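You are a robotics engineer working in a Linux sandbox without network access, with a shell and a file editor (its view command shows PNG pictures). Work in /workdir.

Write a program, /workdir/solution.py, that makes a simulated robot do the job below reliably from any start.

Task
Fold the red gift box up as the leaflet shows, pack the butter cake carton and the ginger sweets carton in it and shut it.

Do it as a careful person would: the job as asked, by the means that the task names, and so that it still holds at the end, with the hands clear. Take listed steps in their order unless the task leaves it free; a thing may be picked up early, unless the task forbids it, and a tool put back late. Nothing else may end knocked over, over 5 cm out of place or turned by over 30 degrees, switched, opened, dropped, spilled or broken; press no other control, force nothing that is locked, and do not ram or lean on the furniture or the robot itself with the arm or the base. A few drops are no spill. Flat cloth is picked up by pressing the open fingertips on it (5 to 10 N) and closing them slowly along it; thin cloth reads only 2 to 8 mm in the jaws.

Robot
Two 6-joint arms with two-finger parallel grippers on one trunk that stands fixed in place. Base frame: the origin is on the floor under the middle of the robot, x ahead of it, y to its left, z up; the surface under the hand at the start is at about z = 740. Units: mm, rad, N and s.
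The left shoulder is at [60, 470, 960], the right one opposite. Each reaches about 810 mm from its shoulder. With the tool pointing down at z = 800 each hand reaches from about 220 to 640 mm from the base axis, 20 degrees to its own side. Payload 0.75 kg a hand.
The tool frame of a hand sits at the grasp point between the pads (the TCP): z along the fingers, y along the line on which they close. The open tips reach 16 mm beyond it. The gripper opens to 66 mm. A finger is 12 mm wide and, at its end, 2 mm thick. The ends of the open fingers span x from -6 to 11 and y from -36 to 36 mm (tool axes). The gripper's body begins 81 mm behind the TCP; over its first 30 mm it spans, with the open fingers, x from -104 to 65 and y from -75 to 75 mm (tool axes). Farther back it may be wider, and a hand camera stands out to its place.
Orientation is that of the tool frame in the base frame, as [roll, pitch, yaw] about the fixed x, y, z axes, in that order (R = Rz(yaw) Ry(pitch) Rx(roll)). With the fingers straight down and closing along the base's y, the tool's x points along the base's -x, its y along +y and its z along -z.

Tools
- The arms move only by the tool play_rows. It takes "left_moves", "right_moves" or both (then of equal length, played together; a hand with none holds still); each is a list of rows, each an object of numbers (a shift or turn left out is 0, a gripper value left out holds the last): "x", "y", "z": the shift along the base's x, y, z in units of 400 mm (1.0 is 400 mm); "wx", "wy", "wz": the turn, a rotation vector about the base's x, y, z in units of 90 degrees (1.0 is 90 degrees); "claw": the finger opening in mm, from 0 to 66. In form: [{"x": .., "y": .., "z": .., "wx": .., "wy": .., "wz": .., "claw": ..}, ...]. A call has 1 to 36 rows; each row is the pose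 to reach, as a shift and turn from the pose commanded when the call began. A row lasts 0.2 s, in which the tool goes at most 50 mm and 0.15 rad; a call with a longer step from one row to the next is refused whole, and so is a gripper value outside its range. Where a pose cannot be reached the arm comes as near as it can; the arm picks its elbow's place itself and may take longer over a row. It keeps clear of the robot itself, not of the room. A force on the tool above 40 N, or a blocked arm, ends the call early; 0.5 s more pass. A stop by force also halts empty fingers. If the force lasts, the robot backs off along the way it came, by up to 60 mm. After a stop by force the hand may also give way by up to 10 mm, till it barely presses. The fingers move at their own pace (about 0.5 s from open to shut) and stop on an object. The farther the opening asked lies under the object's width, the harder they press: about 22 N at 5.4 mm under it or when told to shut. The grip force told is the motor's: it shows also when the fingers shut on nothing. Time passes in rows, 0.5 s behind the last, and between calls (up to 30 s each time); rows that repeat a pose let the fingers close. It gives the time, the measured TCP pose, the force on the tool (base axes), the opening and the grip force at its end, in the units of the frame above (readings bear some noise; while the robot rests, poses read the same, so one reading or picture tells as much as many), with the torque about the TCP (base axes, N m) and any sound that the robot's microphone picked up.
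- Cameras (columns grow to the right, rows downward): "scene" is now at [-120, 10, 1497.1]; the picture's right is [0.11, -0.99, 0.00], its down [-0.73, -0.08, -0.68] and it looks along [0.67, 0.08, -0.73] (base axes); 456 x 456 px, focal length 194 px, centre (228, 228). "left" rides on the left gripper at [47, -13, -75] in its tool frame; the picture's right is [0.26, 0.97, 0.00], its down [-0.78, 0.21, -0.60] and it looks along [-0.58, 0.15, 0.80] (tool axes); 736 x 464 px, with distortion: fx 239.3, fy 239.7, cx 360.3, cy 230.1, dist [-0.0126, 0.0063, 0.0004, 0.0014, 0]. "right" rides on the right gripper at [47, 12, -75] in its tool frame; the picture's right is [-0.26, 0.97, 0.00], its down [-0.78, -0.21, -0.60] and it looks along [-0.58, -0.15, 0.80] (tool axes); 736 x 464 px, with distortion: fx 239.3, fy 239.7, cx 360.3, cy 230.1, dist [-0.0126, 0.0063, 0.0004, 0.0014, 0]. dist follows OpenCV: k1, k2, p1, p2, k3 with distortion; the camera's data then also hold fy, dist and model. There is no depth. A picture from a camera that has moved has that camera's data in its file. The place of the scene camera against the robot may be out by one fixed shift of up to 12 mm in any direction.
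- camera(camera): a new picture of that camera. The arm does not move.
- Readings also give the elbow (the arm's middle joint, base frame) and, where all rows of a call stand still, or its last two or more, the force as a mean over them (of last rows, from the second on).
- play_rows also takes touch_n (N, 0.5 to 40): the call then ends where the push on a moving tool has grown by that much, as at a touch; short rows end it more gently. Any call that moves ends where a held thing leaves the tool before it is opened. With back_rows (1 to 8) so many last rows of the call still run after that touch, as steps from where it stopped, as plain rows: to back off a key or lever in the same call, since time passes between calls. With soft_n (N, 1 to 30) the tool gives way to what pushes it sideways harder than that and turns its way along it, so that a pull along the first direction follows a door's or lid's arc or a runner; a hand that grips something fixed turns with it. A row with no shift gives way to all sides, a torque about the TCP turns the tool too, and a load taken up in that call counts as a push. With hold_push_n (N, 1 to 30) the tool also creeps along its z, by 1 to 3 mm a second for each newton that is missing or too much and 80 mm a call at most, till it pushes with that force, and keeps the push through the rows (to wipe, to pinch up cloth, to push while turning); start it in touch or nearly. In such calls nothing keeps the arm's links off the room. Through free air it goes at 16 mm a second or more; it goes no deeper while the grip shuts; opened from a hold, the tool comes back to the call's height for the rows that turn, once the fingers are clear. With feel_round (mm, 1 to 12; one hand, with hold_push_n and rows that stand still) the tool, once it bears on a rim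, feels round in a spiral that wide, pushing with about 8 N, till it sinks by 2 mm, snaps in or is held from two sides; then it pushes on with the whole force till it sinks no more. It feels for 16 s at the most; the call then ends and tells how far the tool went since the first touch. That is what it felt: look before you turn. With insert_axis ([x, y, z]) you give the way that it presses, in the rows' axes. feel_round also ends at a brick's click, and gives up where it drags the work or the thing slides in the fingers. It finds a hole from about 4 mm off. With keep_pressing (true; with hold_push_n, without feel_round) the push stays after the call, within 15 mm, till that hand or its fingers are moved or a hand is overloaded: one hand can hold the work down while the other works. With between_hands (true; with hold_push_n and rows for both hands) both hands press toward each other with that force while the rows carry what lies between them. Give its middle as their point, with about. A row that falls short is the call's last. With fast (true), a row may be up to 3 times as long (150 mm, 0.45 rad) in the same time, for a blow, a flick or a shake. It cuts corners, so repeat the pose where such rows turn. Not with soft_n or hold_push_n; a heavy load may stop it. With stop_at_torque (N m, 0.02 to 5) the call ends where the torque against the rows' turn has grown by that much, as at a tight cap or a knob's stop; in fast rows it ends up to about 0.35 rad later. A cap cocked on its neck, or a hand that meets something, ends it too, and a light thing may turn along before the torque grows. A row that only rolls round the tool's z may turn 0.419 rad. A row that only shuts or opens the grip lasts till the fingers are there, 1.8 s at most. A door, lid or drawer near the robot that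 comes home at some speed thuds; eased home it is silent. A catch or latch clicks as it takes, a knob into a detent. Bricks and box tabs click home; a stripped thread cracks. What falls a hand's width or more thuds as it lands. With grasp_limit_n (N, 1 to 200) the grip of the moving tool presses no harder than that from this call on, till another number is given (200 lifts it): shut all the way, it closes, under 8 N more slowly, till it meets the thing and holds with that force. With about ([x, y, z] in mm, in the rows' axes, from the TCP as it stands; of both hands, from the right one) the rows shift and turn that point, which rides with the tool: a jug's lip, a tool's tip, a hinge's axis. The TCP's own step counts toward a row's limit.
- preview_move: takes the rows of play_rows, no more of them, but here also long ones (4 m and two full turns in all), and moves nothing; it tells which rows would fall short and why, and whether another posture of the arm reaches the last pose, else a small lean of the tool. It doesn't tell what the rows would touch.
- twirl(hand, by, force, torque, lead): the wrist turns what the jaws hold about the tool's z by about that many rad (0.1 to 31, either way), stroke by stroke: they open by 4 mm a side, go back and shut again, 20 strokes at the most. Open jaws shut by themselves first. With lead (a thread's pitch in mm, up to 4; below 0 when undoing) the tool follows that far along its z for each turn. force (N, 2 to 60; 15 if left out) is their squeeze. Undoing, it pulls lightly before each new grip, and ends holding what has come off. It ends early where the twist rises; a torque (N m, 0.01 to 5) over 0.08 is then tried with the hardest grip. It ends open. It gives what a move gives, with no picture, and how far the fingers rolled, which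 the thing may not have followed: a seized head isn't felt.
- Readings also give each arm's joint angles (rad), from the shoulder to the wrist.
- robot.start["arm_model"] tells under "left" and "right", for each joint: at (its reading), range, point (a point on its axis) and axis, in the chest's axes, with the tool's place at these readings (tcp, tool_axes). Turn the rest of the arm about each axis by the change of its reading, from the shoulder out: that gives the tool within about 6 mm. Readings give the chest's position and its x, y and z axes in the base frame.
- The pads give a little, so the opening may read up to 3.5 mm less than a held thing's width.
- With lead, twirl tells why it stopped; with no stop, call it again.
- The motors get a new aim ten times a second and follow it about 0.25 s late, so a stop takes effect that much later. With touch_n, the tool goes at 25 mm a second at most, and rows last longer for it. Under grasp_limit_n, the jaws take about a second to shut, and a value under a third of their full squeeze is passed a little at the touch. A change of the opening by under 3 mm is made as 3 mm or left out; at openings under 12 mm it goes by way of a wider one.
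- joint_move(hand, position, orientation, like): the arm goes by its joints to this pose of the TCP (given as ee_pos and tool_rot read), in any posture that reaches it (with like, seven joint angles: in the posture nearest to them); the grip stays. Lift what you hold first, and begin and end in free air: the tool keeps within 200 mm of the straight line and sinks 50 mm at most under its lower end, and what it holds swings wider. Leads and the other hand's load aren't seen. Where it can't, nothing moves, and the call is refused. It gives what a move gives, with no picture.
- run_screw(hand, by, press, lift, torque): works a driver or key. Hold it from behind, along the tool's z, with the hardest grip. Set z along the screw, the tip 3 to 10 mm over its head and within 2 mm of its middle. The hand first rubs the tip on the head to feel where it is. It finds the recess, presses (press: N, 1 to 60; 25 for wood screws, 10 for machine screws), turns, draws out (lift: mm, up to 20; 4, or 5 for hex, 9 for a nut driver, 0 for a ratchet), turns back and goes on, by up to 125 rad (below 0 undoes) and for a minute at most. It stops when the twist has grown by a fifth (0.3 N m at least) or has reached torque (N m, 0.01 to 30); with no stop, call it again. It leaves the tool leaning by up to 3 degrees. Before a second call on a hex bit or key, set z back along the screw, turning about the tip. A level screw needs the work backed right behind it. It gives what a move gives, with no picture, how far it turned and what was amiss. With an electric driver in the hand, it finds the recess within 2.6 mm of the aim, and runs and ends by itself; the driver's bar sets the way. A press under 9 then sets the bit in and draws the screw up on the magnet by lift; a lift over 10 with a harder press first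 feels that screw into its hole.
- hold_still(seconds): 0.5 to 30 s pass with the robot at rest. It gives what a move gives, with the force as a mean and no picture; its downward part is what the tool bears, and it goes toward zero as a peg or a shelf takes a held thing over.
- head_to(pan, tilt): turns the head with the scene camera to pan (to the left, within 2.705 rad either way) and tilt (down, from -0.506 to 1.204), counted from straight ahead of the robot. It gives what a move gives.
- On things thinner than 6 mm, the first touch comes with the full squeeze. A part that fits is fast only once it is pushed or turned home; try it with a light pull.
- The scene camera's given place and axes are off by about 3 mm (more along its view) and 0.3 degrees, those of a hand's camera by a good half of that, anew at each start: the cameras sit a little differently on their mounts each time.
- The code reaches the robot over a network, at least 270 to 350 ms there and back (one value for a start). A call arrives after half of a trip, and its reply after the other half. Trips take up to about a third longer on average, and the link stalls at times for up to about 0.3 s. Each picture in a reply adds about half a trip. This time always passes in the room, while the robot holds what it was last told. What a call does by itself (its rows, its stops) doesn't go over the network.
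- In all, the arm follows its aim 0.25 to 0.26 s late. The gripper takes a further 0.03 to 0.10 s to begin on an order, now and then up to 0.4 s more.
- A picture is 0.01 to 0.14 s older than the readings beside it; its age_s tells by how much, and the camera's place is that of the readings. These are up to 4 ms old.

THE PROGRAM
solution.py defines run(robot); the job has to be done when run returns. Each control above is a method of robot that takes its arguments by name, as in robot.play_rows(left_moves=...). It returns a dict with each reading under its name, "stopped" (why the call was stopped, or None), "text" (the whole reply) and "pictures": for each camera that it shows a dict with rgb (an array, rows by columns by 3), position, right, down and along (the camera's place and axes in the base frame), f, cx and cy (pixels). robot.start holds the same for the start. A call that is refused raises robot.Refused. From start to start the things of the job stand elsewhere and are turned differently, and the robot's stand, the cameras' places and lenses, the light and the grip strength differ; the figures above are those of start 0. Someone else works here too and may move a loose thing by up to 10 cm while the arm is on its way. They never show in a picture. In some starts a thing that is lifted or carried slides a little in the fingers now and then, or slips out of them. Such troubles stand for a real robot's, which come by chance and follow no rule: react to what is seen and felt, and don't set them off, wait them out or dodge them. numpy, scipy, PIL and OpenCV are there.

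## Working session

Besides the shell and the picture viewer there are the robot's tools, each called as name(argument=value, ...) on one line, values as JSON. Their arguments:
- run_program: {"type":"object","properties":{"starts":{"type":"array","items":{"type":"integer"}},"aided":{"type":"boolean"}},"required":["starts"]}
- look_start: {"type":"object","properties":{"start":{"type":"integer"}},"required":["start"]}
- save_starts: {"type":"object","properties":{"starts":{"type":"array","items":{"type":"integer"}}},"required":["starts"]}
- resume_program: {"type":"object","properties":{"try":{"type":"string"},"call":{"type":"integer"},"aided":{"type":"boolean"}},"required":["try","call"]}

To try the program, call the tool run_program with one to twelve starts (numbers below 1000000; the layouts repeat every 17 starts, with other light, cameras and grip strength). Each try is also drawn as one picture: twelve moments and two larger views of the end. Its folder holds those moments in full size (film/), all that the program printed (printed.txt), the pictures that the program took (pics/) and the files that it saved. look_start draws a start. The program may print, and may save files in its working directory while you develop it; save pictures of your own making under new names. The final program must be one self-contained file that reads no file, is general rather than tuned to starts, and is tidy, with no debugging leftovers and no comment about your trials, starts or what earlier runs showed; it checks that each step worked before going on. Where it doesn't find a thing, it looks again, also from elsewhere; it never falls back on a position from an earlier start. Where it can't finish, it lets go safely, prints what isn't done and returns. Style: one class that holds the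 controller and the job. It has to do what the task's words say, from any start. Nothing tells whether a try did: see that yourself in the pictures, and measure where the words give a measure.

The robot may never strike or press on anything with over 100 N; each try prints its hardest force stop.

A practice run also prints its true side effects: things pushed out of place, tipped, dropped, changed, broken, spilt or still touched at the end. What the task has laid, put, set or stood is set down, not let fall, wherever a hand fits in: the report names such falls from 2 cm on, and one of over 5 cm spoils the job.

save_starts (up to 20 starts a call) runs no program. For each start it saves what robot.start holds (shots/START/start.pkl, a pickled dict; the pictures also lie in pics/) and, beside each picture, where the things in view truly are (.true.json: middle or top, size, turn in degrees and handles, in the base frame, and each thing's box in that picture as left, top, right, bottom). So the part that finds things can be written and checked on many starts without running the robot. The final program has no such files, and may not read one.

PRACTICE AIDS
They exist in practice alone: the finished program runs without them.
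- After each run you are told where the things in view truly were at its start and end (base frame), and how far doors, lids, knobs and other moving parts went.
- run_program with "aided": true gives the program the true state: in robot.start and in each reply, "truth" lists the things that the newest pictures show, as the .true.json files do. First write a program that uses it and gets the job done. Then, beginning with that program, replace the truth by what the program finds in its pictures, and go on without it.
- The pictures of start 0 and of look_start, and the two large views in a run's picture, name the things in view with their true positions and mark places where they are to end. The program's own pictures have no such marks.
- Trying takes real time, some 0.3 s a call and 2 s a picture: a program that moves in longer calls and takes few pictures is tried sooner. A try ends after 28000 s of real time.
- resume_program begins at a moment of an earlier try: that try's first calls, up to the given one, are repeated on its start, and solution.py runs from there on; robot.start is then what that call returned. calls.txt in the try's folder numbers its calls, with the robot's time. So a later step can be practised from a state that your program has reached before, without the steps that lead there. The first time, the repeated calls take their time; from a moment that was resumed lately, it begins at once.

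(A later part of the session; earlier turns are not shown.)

```bash
cd /workdir && ls dev runs | head -120 && cat dev/lib1.py dev/ops.py
```

```text
dev:
ba.py
ba2.py
cal7.py
cam.py
dz.py
e1.py
e10.py
e11.py
e12.py
e13.py
e14.py
e15.py
e16.py
e17.py
e18.py
e19.py
e2.py
e20.py
e21.py
e22.py
e23.py
e3.py
e4.py
e5.py
e6.py
e7.py
e8.py
e9.py
fake.py
flat.py
geo.py
kin.py
lag.py
lib0.py
lib1.py
mk.sh
ops.py
sheet.py
show.sh

runs:
002_start0
003_start0
004_start7
005_start7
006_start7
007_start7
008_start7
009_start7
010_start7
011_start7
012_start13
012_start4
012_start7
013_start7
014_start7
015_start7
016_start7
017_start7
018_start7
019_start7
020_start7
021_start7
022_start7
023_start7
024_start7
025_start7
026_start7
027_start7
028_start7
029_start7
030_start7
031_start7
032_start7
033_start7
034_start7
035_start7
036_start7
037_start7
import pickle, json, time, base64
np.set_printoptions(suppress=True,linewidth=200,precision=1)
HANDS=('left','right'); BAND=rad([.19,1.04,.48,.22,.22,.24]); TIP=np.array([2.5,0,15.])
SHORT={'front wall':'F','back wall':'B','lid':'L','tuck flap':'T','left front ear':'lfe','right front ear':'rfe','left back ear':'lbe','right back ear':'rbe','left outer wall':'lo','left wall top':'lt','left inner wall':'li','right outer wall':'ro','right wall top':'rt','right inner wall':'ri','left lid wing':'lw','right lid wing':'rw'}
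STATE=None
def log(*a):
    with open('log.txt','a') as f: print(*a,file=f)
class Dev:
    def __init__(s, robot):
        s.robot=robot; s.last=robot.start; s.calls=0; s.n=0; s.ang={}; s.things={}
        if STATE: s.__dict__.update(pickle.loads(base64.b64decode(STATE)))
        else:
            s.cmd={h:s.read(h) for h in HANDS}; s.des={h:(*s.true(h),66.) for h in HANDS}
            s.slack={h:np.zeros(6) for h in HANDS}; s.bias={h:np.zeros(6) for h in HANDS}
            s.q={h:s.joints(h)+s.err(h,s.joints(h)) for h in HANDS}
            s.note(robot.start); s.frame()
            for h in HANDS: s.jump(h,s.des[h])
    def note(s,r):
        for t in r.get('truth',[]):
            n=t['name'].replace('red gift box ','')
            if n in SHORT: s.ang[SHORT[n]]=t['now']
            s.things[n]=t
        s.seen=[SHORT[t['name'][13:]] for t in r.get('truth',[]) if 'now' in t]
    def frame(s):
        b=s.things['red gift box']; s.c=np.array([*b['centre'][:2],740.]); s.B=Rz(rad(b['yaw']))
    def call(s,name,**kw):
        r=getattr(s.robot,name)(**kw); s.calls+=1; s.note(r)
        if 'left_ee_pos' in r: s.last={k:v for k,v in r.items() if k!='pictures'}
        return r
    def save(s): pickle.dump({k:v for k,v in s.__dict__.items() if k!='robot'},open(f's{s.calls:03d}.st','wb'))
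    def read(s,h): return np.array(s.last[h+'_ee_pos'],float),Rot.from_euler('xyz',s.last[h+'_tool_rot']).as_matrix()
    def near(s,h,p,R,q):
        c=[ik(h,p,R,f) for f in (0,1)]
        assert c[0] is not None and wdist(h,p,R)<602,('reach',h,p,wdist(h,p,R))
        for a in c: a[3:]+=np.round((q-a)[3:]/(2*np.pi))*2*np.pi
        return min(c,key=lambda a:abs(a-q).sum())
    def joints(s,h): return s.near(h,*s.read(h),signed(h,s.last[h+'_joint angles']))
    def err(s,h,a): return rad(CAL[h][:6]+KG*grav(h,a))
    def order(s,h,q): return q-s.err(h,q)+BAND*s.slack[h]-rad([0,1.15,-.24,0,-.04,0]+grav(h,q)*[0,0,.2,.43,.38,.2])
    def give(s,h,q,F):
        Pp,A,p,R=chain(h,q); return np.cross(A,p+R@TIP-Pp)@F/1000/[90,180,270,90,70,25]
    def true(s,h):
        a=s.joints(h); return fk(h,a+s.err(h,a))
    def P(s,p,az,tilt,roll=0,claw=0,f=0,F=(0,0,0)):
        """pose from box frame point for finger f (0 middle, +-1 finger at +-y)"""
        R=s.B@aim(az,tilt,roll); o=TIP+[0,f*claw/2,0]
        return (s.c+s.B@np.array(p,float)-R@o,R,claw,o,s.B@np.array(F,float))
    def tip(s,h,o=TIP):
        p,R=s.true(h); return s.B.T@(p+R@o-s.c)
    def go(s,left=None,right=None,v=20,learn=0,tag='',quiet=False,**kw):
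        told=[h for h,g in(('left',left),('right',right)) if g is not None]
        W={h:([s.des[h]] if g is None else [g] if isinstance(g,tuple) else list(g)) for h,g in(('left',left),('right',right))}
        m=max(map(len,W.values())); W={h:[s.des[h]]+w+[w[-1]]*(m-len(w)) for h,w in W.items()}
        path={h:[] for h in W}
        for k in range(m):
            n=1
            for h,w in W.items():
                a,b=w[k],w[k+1]; ang=np.linalg.norm(rotvec(b[1]@a[1].T))
                n=max(n,int(np.ceil(np.linalg.norm(b[0]-a[0])/v-1e-6)),int(np.ceil(ang/min(.09,v/100))))
            for h,w in W.items():
                a,b=w[k],w[k+1]; o=b[3] if len(b)>3 else TIP; r=rotvec(b[1]@a[1].T)
                for f in np.arange(1,n+1)/n:
                    R=rotmat(r*f)@a[1]; path[h].append(((a[0]+a[1]@o)*(1-f)+(b[0]+b[1]@o)*f-R@o,R,a[2]*(1-f)+b[2]*f,(a[4] if len(a)>4 else 0)*(1-f)+(b[4] if len(b)>4 else np.zeros(3))*f))
        cm={h:[] for h in W}
        for h in W:
            for p,R,c,F in path[h]:
                q=s.near(h,p,R,s.q[h])
                assert (q>LO).all() and (q<HI).all(),('limit',h,np.degrees(q))
                if abs(q-s.q[h]).max()>.4: log('fast joint',h,np.degrees(q))
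                s.slack[h]=np.clip(s.slack[h]+(q-s.q[h])/rad(.2),-1,1); s.q[h]=q
                pc,Rc=fk(h,s.order(h,q)+s.give(h,q,F))
                cm[h].append((pc-s.bias[h][:3],Rc@rotmat(-s.bias[h][3:]),c))
            s.des[h]=W[h][-1]
        stops=0
        while cm[h]:
            prev={k:s.cmd[k] for k in W}; rows={k:[] for k in W}
            for i in range(len(cm[h])):
                n=max(int(max(np.linalg.norm(cm[k][i][0]-prev[k][0])/48,np.linalg.norm(rotvec(cm[k][i][1]@prev[k][1].T))/.145))+1 for k in W)
                for k in W:
                    a,b=prev[k],cm[k][i]; prev[k]=b
                    rows[k]+=[(a[0]+(b[0]-a[0])*f,rotmat(rotvec(b[1]@a[1].T)*f)@a[1],b[2]) for f in np.arange(1,n+1)/n]
            args={}
            for k in W:
                p0,R0=s.cmd[k]
                args[k+'_moves']=[dict(zip(('x','y','z','wx','wy','wz','claw'),map(float,np.r_[(p-p0)/400,rotvec(R@R0.T)/(np.pi/2),min(66,c)]))) for p,R,c in rows[k][:36]]
                s.cmd[k]=rows[k][:36][-1][:2]
            r=s.call('play_rows',**args,**kw); done=36
            extra=[l for l in r['text'].split('\n') if not l.startswith(('left_','right_','time','chest','head','left joints','right joints','stops so far'))]
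            if extra: log('!!',[e[:110] for e in extra])
            if r['stopped'] and 'left the tool' in r['text'] and stops<6:
                import re; stops+=1; done=int(re.search(r'row (\d+)',r['text'])[1])-1
                for k in W: s.cmd[k]=s.read(k)
            elif r['stopped'] or 'out of reach' in r['text']: raise SystemExit
            cm={k:rows[k][done:] for k in W}
        out=[]
        for h in told:
            p,R=s.true(h); d=s.des[h]; o=d[3] if len(d)>3 else TIP
            e=np.r_[p-d[0],rotvec(d[1].T@R)]
            if learn: s.bias[h]+=learn*e
            out+=[h[0].upper(),s.tip(h,o),'e',s.B.T@(p+R@o-d[0]-d[1]@o),'F',(s.B.T@s.last[h+'_contact_force']).round().astype(int)]
        if not quiet: log(s.calls,tag,*out,s.state())
        s.save(); return r
    def jump(s,h,g,flip=False):
        q=ik(h,g[0],g[1],flip); s.slack[h]=np.clip(s.slack[h]+(q-s.q[h])/rad(.2),-1,1); s.q[h]=q; s.bias[h]=np.zeros(6)
        qc=s.order(h,q); p,R=fk(h,qc); k=SIGN[h]; t=s.last['time']
        r=s.call('joint_move',hand=h,position=p.tolist(),orientation=Rot.from_matrix(R).as_euler('xyz').tolist(),like=[k*qc[0],qc[1],0.,qc[2],k*qc[3],qc[4],k*qc[5]])
        s.cmd[h]=(p,R); s.des[h]=(g[0],g[1],s.des[h][2])
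        0 and log(s.calls,'jump',h,round(s.last['time']-t,1),np.degrees(s.joints(h)-qc).round(2).tolist(),s.slack[h],[l for l in r['text'].split('\n') if not l.startswith(('left','right','time','chest','head'))]); s.save()
    def state(s):
        b=s.things['red gift box']
        return '| %s %d t%d '%((s.B.T@(b['centre']-s.c)).round().astype(int),b['yaw'],b['tilt'])+' '.join(f'{k}={s.ang[k]:.0f}' for k in s.changed())
    def changed(s):
        old=s.__dict__.setdefault('told',{}); c=[k for k in SHORT.values() if k in s.seen and abs(s.ang[k]-old.get(k,0))>.7]
        old.update({k:s.ang[k] for k in c}); return c
    def settle(s,n=2,**kw):
        s.go(**kw,learn=.8,quiet=True)
        for i in range(n): s.go(**{h:s.des[h] for h in HANDS if h in kw},learn=.6,quiet=i<n-1)
    def wait(s,t): s.call('hold_still',seconds=t); log(s.calls,'wait',t,s.state()); s.save()
    def pic(s,cam,tag=''):
        r=s.call('camera',camera=cam); r['last']=s.last; r['cmd']=s.cmd
        pickle.dump(r,open(f'p{s.calls:03d}_{cam}{tag}.pkl','wb')); s.save()
        return r
def cs(a): return np.cos(rad(a)),np.sin(rad(a))
def HP(d,h,x,y,az,tilt,roll,c=0,N=0,dz=0):
    z=(6 if h=="right" else 4)+5*abs(cs(roll)[0])*cs(tilt)[1]
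    return d.P([x,y,z+dz],az,tilt,roll,c,F=(0,0,-N))
def hold(d,h,x,y,az,tilt=35,roll=0,z0=24,N=10,c=0):
    H=lambda N=0,dz=0:HP(d,h,x,y,az,tilt,roll,c,N,dz)
    d.go(**{h:H(0,z0)},quiet=True)
    d.go(**{h:[H(0,2)]+[H(N*k/4) for k in(1,2,3,4)]},v=8,tag='hold')
def up(d,h,dz=40,**k):
    g=d.des[h]; d.go(**{h:[(*g[:4],g[4]/2),(*g[:4],g[4]*0),(g[0]+[0,0,dz],*g[1:4],g[4]*0)]},v=15,**k)
def kf(K,a): K=np.array(K,float); return [np.interp(a,K[:,0],K[:,i]) for i in range(1,K.shape[1])]
def M(h,p,az,t,r,c=0,f=0,F=(0,0,0)):
    m=[-1,1,1]
    return (p,az,t,r,c,f,F) if h=='left' else (np.multiply(p,m),180-az,t,-r,c,-f,np.multiply(F,m))
```

```bash
cd /workdir && cat dev/kin.py dev/geo.py dev/mk.sh dev/fake.py dev/show.sh dev/dz.py
```

```text
import numpy as np
from scipy.spatial.transform import Rotation as Rot
def Rz(a):
    c,s=np.cos(a),np.sin(a); return np.array([[c,-s,0],[s,c,0],[0,0,1.]])
def Ry(a):
    c,s=np.cos(a),np.sin(a); return np.array([[c,0,s],[0,1.,0],[-s,0,c]])
def Rx(a):
    c,s=np.cos(a),np.sin(a); return np.array([[1.,0,0],[0,c,-s],[0,s,c]])
rad=np.radians
SIGN={'left':-1,'right':1}
SH={'left':np.array([60,470,960.]),'right':np.array([60,-470,960.])}
LO=np.array([-3.054,-1.815,0.035,-3.054,-1.8326,-3.054]); HI=np.array([3.054,1.2217,3.1067,3.054,2.199,3.054])
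DOWN=np.diag([-1.,1,-1])
def signed(h,q):
    s=SIGN[h]; return np.array([s*q[0],q[1],q[3],s*q[4],q[5],s*q[6]])
def chain(h,a):
    """points, axes of six joints, tcp, R"""
    P=[];A=[];p=SH[h].copy();R=np.eye(3)
    P.append(p);A.append(R[:,2]);R=R@Rz(a[0])
    P.append(p);A.append(R[:,1]);R=R@Ry(a[1]);p=p+R@[59.55,0,300]
    P.append(p);A.append(R[:,1]);R=R@Ry(a[2]);p=p+R@[0,0,300]
    P.append(p);A.append(R[:,2]);R=R@Rz(a[3])
    P.append(p);A.append(R[:,1]);R=R@Ry(a[4])
    P.append(p);A.append(R[:,2]);R=R@Rz(a[5]);p=p+R@[0,0,199.74]
    return np.array(P),np.array(A),p,R
def fk(h,a): return chain(h,a)[2:]
def ik(h,p,R,flip=False):
    w=np.asarray(p,float)-R[:,2]*199.74-SH[h]
    a0=np.arctan2(w[1],w[0]); r=np.hypot(w[0],w[1]); d=np.hypot(r,w[2])
    L1=np.hypot(59.55,300); off=np.arctan2(59.55,300)
    c=(d*d-L1*L1-9e4)/(2*L1*300)
    if abs(c)>1: return None
    e=np.arccos(c)
    a1=np.arctan2(r,w[2])-np.arctan2(300*np.sin(e),L1+300*c)-off; a2=e+off
    M=(Rz(a0)@Ry(a1+a2)).T@R
    a4=np.arccos(np.clip(M[2,2],-1,1)); a3=np.arctan2(M[1,2],M[0,2]); a5=np.arctan2(M[2,1],-M[2,0])
    a=np.array([a0,a1,a2,a3,a4,a5])
    if flip: a[3:]=[a3-np.sign(a3)*np.pi,-a4,a5-np.sign(a5)*np.pi]
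    return a
def wdist(h,p,R): return np.linalg.norm(np.asarray(p,float)-R[:,2]*199.74-SH[h])
def aim(az,tilt,roll=0):
    """fingers point down, leaned by tilt toward azimuth az; camera underneath at roll 0"""
    return Rz(rad(az))@Ry(-rad(tilt))@DOWN@Rz(rad(roll))
def rotvec(R): return Rot.from_matrix(R).as_rotvec()
def rotmat(v): return Rot.from_rotvec(v).as_matrix()
def _mir(h): return h+[(-x,y) for x,y in h[::-1]]
def _panels():
    P={'base':(None,(0,0),0,_mir([(93.3,-56.5),(93.3,56.5)])),
       'F':('base',(0,-1),56.5,_mir([(4,-109.3),(9,-113.2),(11,-119.5),(90,-119.5),(90,-56.5)])),
       'B':('base',(0,1),56.5,_mir([(90,56.5),(90,119.6)])),
       'L':('B',(0,1),119.6,_mir([(82,119.6),(82,229.6)])),
       'T':('L',(0,1),229.6,_mir([(76.8,229.6),(76.8,267.4),(70.4,278),(59.4,283.6)]))}
    ear=[(90,58),(137,58),(141.8,63),(141.8,101),(117,115),(90,116.8)]
    for n,s in(('l',-1),('r',1)):
        f=lambda pts,t=1:[(s*x,t*y) for x,y in pts][::s*t]
        P[n+'fe']=('F',(s,0),90,f(ear,-1)); P[n+'be']=('B',(s,0),90,f(ear))
        P[n+'o']=('base',(s,0),93.3,f([(93.3,-56.6),(156.3,-56.6),(156.3,56.6),(93.3,56.6)]))
        P[n+'t']=(n+'o',(s,0),156.3,f([(156.3,-53.4),(163.1,-53.4),(163.1,53.4),(156.3,53.4)]))
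        P[n+'i']=(n+'t',(s,0),163.1,f([(163.1,-53.4),(223.4,-50.5),(223.4,50.5),(163.1,53.4)]))
        P[n+'w']=('L',(s,0),82,f([(82,122.5),(90,123.3),(100.3,127.1),(114.5,138.7),(126.1,153.7),(135,167.8),(135,202.3),(82,221)]))
    return {k:(p,np.array([*d,0.]),r,np.array(o,float)) for k,(p,d,r,o) in P.items()}
PANELS=_panels()
def folded(ang):
    T={'base':(np.eye(3),np.array([0,0,1.5]))}
    for k,(p,d,r,o) in PANELS.items():
        if p:
            R=rotmat(np.cross(d,[0,0,1.])*rad(ang.get(k,0))); A,t=T[p]; T[k]=(A@R,t+A@(d*r-R@(d*r)))
    return T
def on(k,ang,x,y,z=0):
    R,t=folded(ang)[k]; return R@[x,y,z]+t
def _block(x,y,z,step=9):
    g=np.stack(np.meshgrid(*[np.linspace(a,b,int(abs(b-a)/step)+2) for a,b in(x,y,z)],indexing='ij'),-1); m=np.ones(g.shape[:3],bool); m[1:-1,1:-1,1:-1]=False
    return g[m]
def hand_pts(h,claw):
    out={}
    for s,n in((1,'f+'),(-1,'f-')):
        out[n]=np.vstack([_block((np.interp(d,[0,65,90],[-2.5,-30,-35]),np.interp(d,[0,65,90],[8.5,24,25])),(s*(claw/2+.08*min(d,40)),s*(claw/2+np.interp(d,[0,48,70],[1,21,26]))),(15-d,15-d),5) for d in np.arange(0,91,3.)])
    c=12*SIGN[h]
    out['rail']=_block((-35,25),(-72,72),(-100,-75)); out['motor']=_block((-35,30),(-32,32),(-215,-100))
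    out['cam']=_block((36,66),(c-16,c+16),(-100,-68)); out['d405']=np.vstack([_block((-110,-60),(-21,21),(-140,-95)),_block((-60,-35),(-15,15),(-135,-110))])
    return out
def poly_dist(o,q):
    a=o;e=np.roll(o,-1,0)-o; w=q[:,None,:2]-a; t=np.clip((w*e).sum(-1)/(e*e).sum(-1),0,1); d=np.linalg.norm(w-t[...,None]*e,axis=-1).min(1)
    y0=w[...,1];y1=y0-e[:,1]; cr=((y0>0)!=(y1>0))&((w[...,0]*e[:,1]-w[...,1]*e[:,0])*np.sign(e[:,1])<0)
    d[cr.sum(1)%2==1]=0
    return np.hypot(d,np.maximum(abs(q[:,2])-1.5,0))
def clearance(hands,ang,lim=10):
    """hands: {h:(p,R,claw)} in box frame"""
    from scipy.spatial import cKDTree
    T=folded(ang); out=[]; al={}
    for h,(p,R,claw) in hands.items():
        H={n:q@R.T+p for n,q in hand_pts(h,claw).items()}; al[h]=np.vstack(list(H.values()))
        for n,q in H.items():
            if q[:,2].min()<lim: out.append(f'{h[0]}.{n}/table {q[:,2].min():.0f}')
            for k,(A,t) in T.items():
                d=poly_dist(PANELS[k][3],(q-t)@A).min()
                if d<lim: out.append(f'{h[0]}.{n}/{k} {d:.0f}')
    if len(al)==2: out.append('hands %.0f'%cKDTree(al['left']).query(al['right'])[0].min())
    return ', '.join(out)
_FP={}
def finger_pts(claw,f=0):
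    k=(round(claw),f)
    if k not in _FP: H=hand_pts('left',claw); _FP[k]=np.vstack([H[n] for n,s in(('f+',1),('f-',-1)) if f in(0,s)])-[2.5,f*claw/2,15]
    return _FP[k]
def against(k,ang,x,y,R,claw=0,f=0,gap=0):
    """tip point such that the finger just touches the outer face of panel k near flat (x,y); also the inward normal"""
    A,t=folded(ang)[k]; q=finger_pts(claw,f)@R.T@A+[x,y,0]; z=q[:,2].copy(); q[:,2]=0
    z=z[poly_dist(PANELS[k][3],q)==0].max()
    return A@[x,y,-1.5-z-gap]+t,A[:,2]
#!/bin/bash
# mk.sh exp.py [run call]
cd /workdir; cat dev/kin.py dev/geo.py dev/cal7.py dev/lib1.py dev/ops.py > solution.py
if [ -n "$2" ]; then echo "STATE='$(base64 -w0 $(ls -d runs/$2*)/s$(printf %03d $3).st)'" >> solution.py; fi
cat dev/$1 >> solution.py; date
import sys,pickle,os,numpy as np
sys.path.insert(0,'/workdir'); os.makedirs('/tmp/fake',exist_ok=True); os.chdir('/tmp/fake'); open('log.txt','w')
import solution as S
from scipy.spatial import cKDTree
HP={}
def pts(h,p,R,c):
    k=(h,int(c/11))
    if k not in HP: HP[k]={n:q[::3] for n,q in S.hand_pts(h,c).items()}
    return {n:q@R.T+p for n,q in HP[k].items()}
class R:
    Refused=ValueError
    def __init__(s):
        import json
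        s.start=pickle.load(open('/workdir/shots/7/start.pkl','rb')); s.start['truth']=json.load(open('/workdir/shots/7/pics/000_scene.true.json'))['things']
        s.r=dict(s.start); s.r['text']='time'; s.n=0; s.c={'left':66,'right':66}
        if S.STATE:
            st=pickle.loads(S.base64.b64decode(S.STATE)); s.r.update(st['last']); s.n=st['calls']; s.c={h:st['des'][h][2] for h in s.c}
            for h in s.c: s.r[h+'_ee_pos']=st['cmd'][h][0]; s.r[h+'_tool_rot']=S.Rot.from_matrix(st['cmd'][h][1]).as_euler('xyz')
    def play_rows(s,**kw):
        s.r=dict(s.r); s.n+=1; tr={}
        for h in('left','right'):
            p0=np.array(s.r[h+'_ee_pos']);R0=S.Rot.from_euler('xyz',s.r[h+'_tool_rot']).as_matrix(); pp,RR=p0,R0; q=S.signed(h,s.r[h+'_joint angles']); lo=99
            if h+'_moves' not in kw: tr[h]=[(p0,R0,s.c[h])]*36; continue
            tr[h]=[]
            for r in kw[h+'_moves']:
                p=p0+400*np.array([r['x'],r['y'],r['z']]);Rr=S.rotmat(np.pi/2*np.array([r['wx'],r['wy'],r['wz']]))@R0
                assert np.linalg.norm(p-pp)<50 and np.linalg.norm(S.rotvec(Rr@RR.T))<.15,(np.linalg.norm(p-pp),np.linalg.norm(S.rotvec(Rr@RR.T)))
                pp,RR=p,Rr; q=S.Dev.near(None,h,p,Rr,q); lo=min(lo,abs(q[4])); s.c[h]=r['claw']; tr[h].append((p,Rr,r['claw']))
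            if lo<.12: print(s.n,'near singular',h,np.degrees(lo).round())
            g=S.SIGN[h]; s.r[h+'_ee_pos']=p;s.r[h+'_tool_rot']=S.Rot.from_matrix(Rr).as_euler('xyz'); s.r[h+'_joint angles']=[g*q[0],q[1],0,q[2],g*q[3],q[4],g*q[5]]
        worst={}
        for i,(a,b) in enumerate(zip(tr['left'],tr['right'])):
            A=pts('left',*a);B=pts('right',*b); T=cKDTree(np.vstack(list(B.values()))); names=np.concatenate([[n]*len(q) for n,q in B.items()])
            for n,q in A.items():
                d,j=T.query(q,distance_upper_bound=9)
                if d.min()<9: k=f'l.{n}/r.{names[j[d.argmin()]]}'; worst[k]=min(worst.get(k,(99,)),(round(d.min()),i))
            for h,H in(('l',A),('r',B)):
                for n,q in H.items():
                    d=np.hypot(np.maximum(q[:,0]-173,0),np.maximum(q[:,2]-833,0)).min()
                    if d<10: k=f'{h}.{n}/platform'; worst[k]=min(worst.get(k,(99,)),(round(d),i))
                    d=q[:,2].min()-740
                    if d<6 and n[0]!='f': k=f'{h}.{n}/table'; worst[k]=min(worst.get(k,(99,)),(round(d),i))
        if worst: print(s.n,worst)
        return s.r
    def joint_move(s,hand,position,orientation,like):
        s.n+=1; s.r=dict(s.r); s.r[hand+'_ee_pos']=position; s.r[hand+'_tool_rot']=orientation; s.r[hand+'_joint angles']=like; return s.r
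    def __getattr__(s,n):
        def f(**k): s.n+=1; return dict(s.r)
        return f
S.run(R()); print('ok',[l for l in open('log.txt') if 'fast' in l])
#!/bin/bash
cd /workdir; rm -f /tmp/a.png; date; R=$(ls -d runs/* | tail -1); echo $R; cat $R/log.txt; tail -5 $R/printed.txt 2>/dev/null; python3 dev/sheet.py ${R:5:3} 'p*' ${1:-3} ${2:-600} 2>/dev/null
import sys; sys.path.insert(0,'/workdir/dev')
from kin import *
exec(open('/workdir/dev/geo.py').read())
np.set_printoptions(suppress=True,linewidth=200,precision=0)
C=np.array([370,40,740.]); B=Rz(rad(-90)); TIP=np.array([2.5,0,15.])
def P(p,az,tilt,roll=0,claw=0,f=0):
    R=aim(az,tilt,roll); return (np.array(p,float)-R@(TIP+[0,f*claw/2,0]),R,claw)
def J(h,g,flip=False,C=C):
    a=ik(h,C+B@g[0],B@g[1],flip); return (None if a is None else np.degrees(a).round().astype(int).tolist(),int(wdist(h,C+B@g[0],B@g[1])))
def show(tag,ang,lim=10,**H): print(tag,*[f'{h[0]}{J(h,g)}' for h,g in H.items()],clearance(H,ang,lim))
def cs(a): return np.cos(rad(a)),np.sin(rad(a))
def kf(K,a): K=np.array(K,float); return [np.interp(a,K[:,0],K[:,i]) for i in range(1,K.shape[1])]
import re
def show(tag,ang,lim=9,**H): print(tag,*[f'{h[0]}{J(h,g)[0][3:]}{J(h,g)[1]}' if J(h,g)[0] else f'{h[0]} FAR' for h,g in H.items()],re.sub(r'[lr].f./(table|base) -?\d+, ','',clearance(H,ang,lim)))
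```

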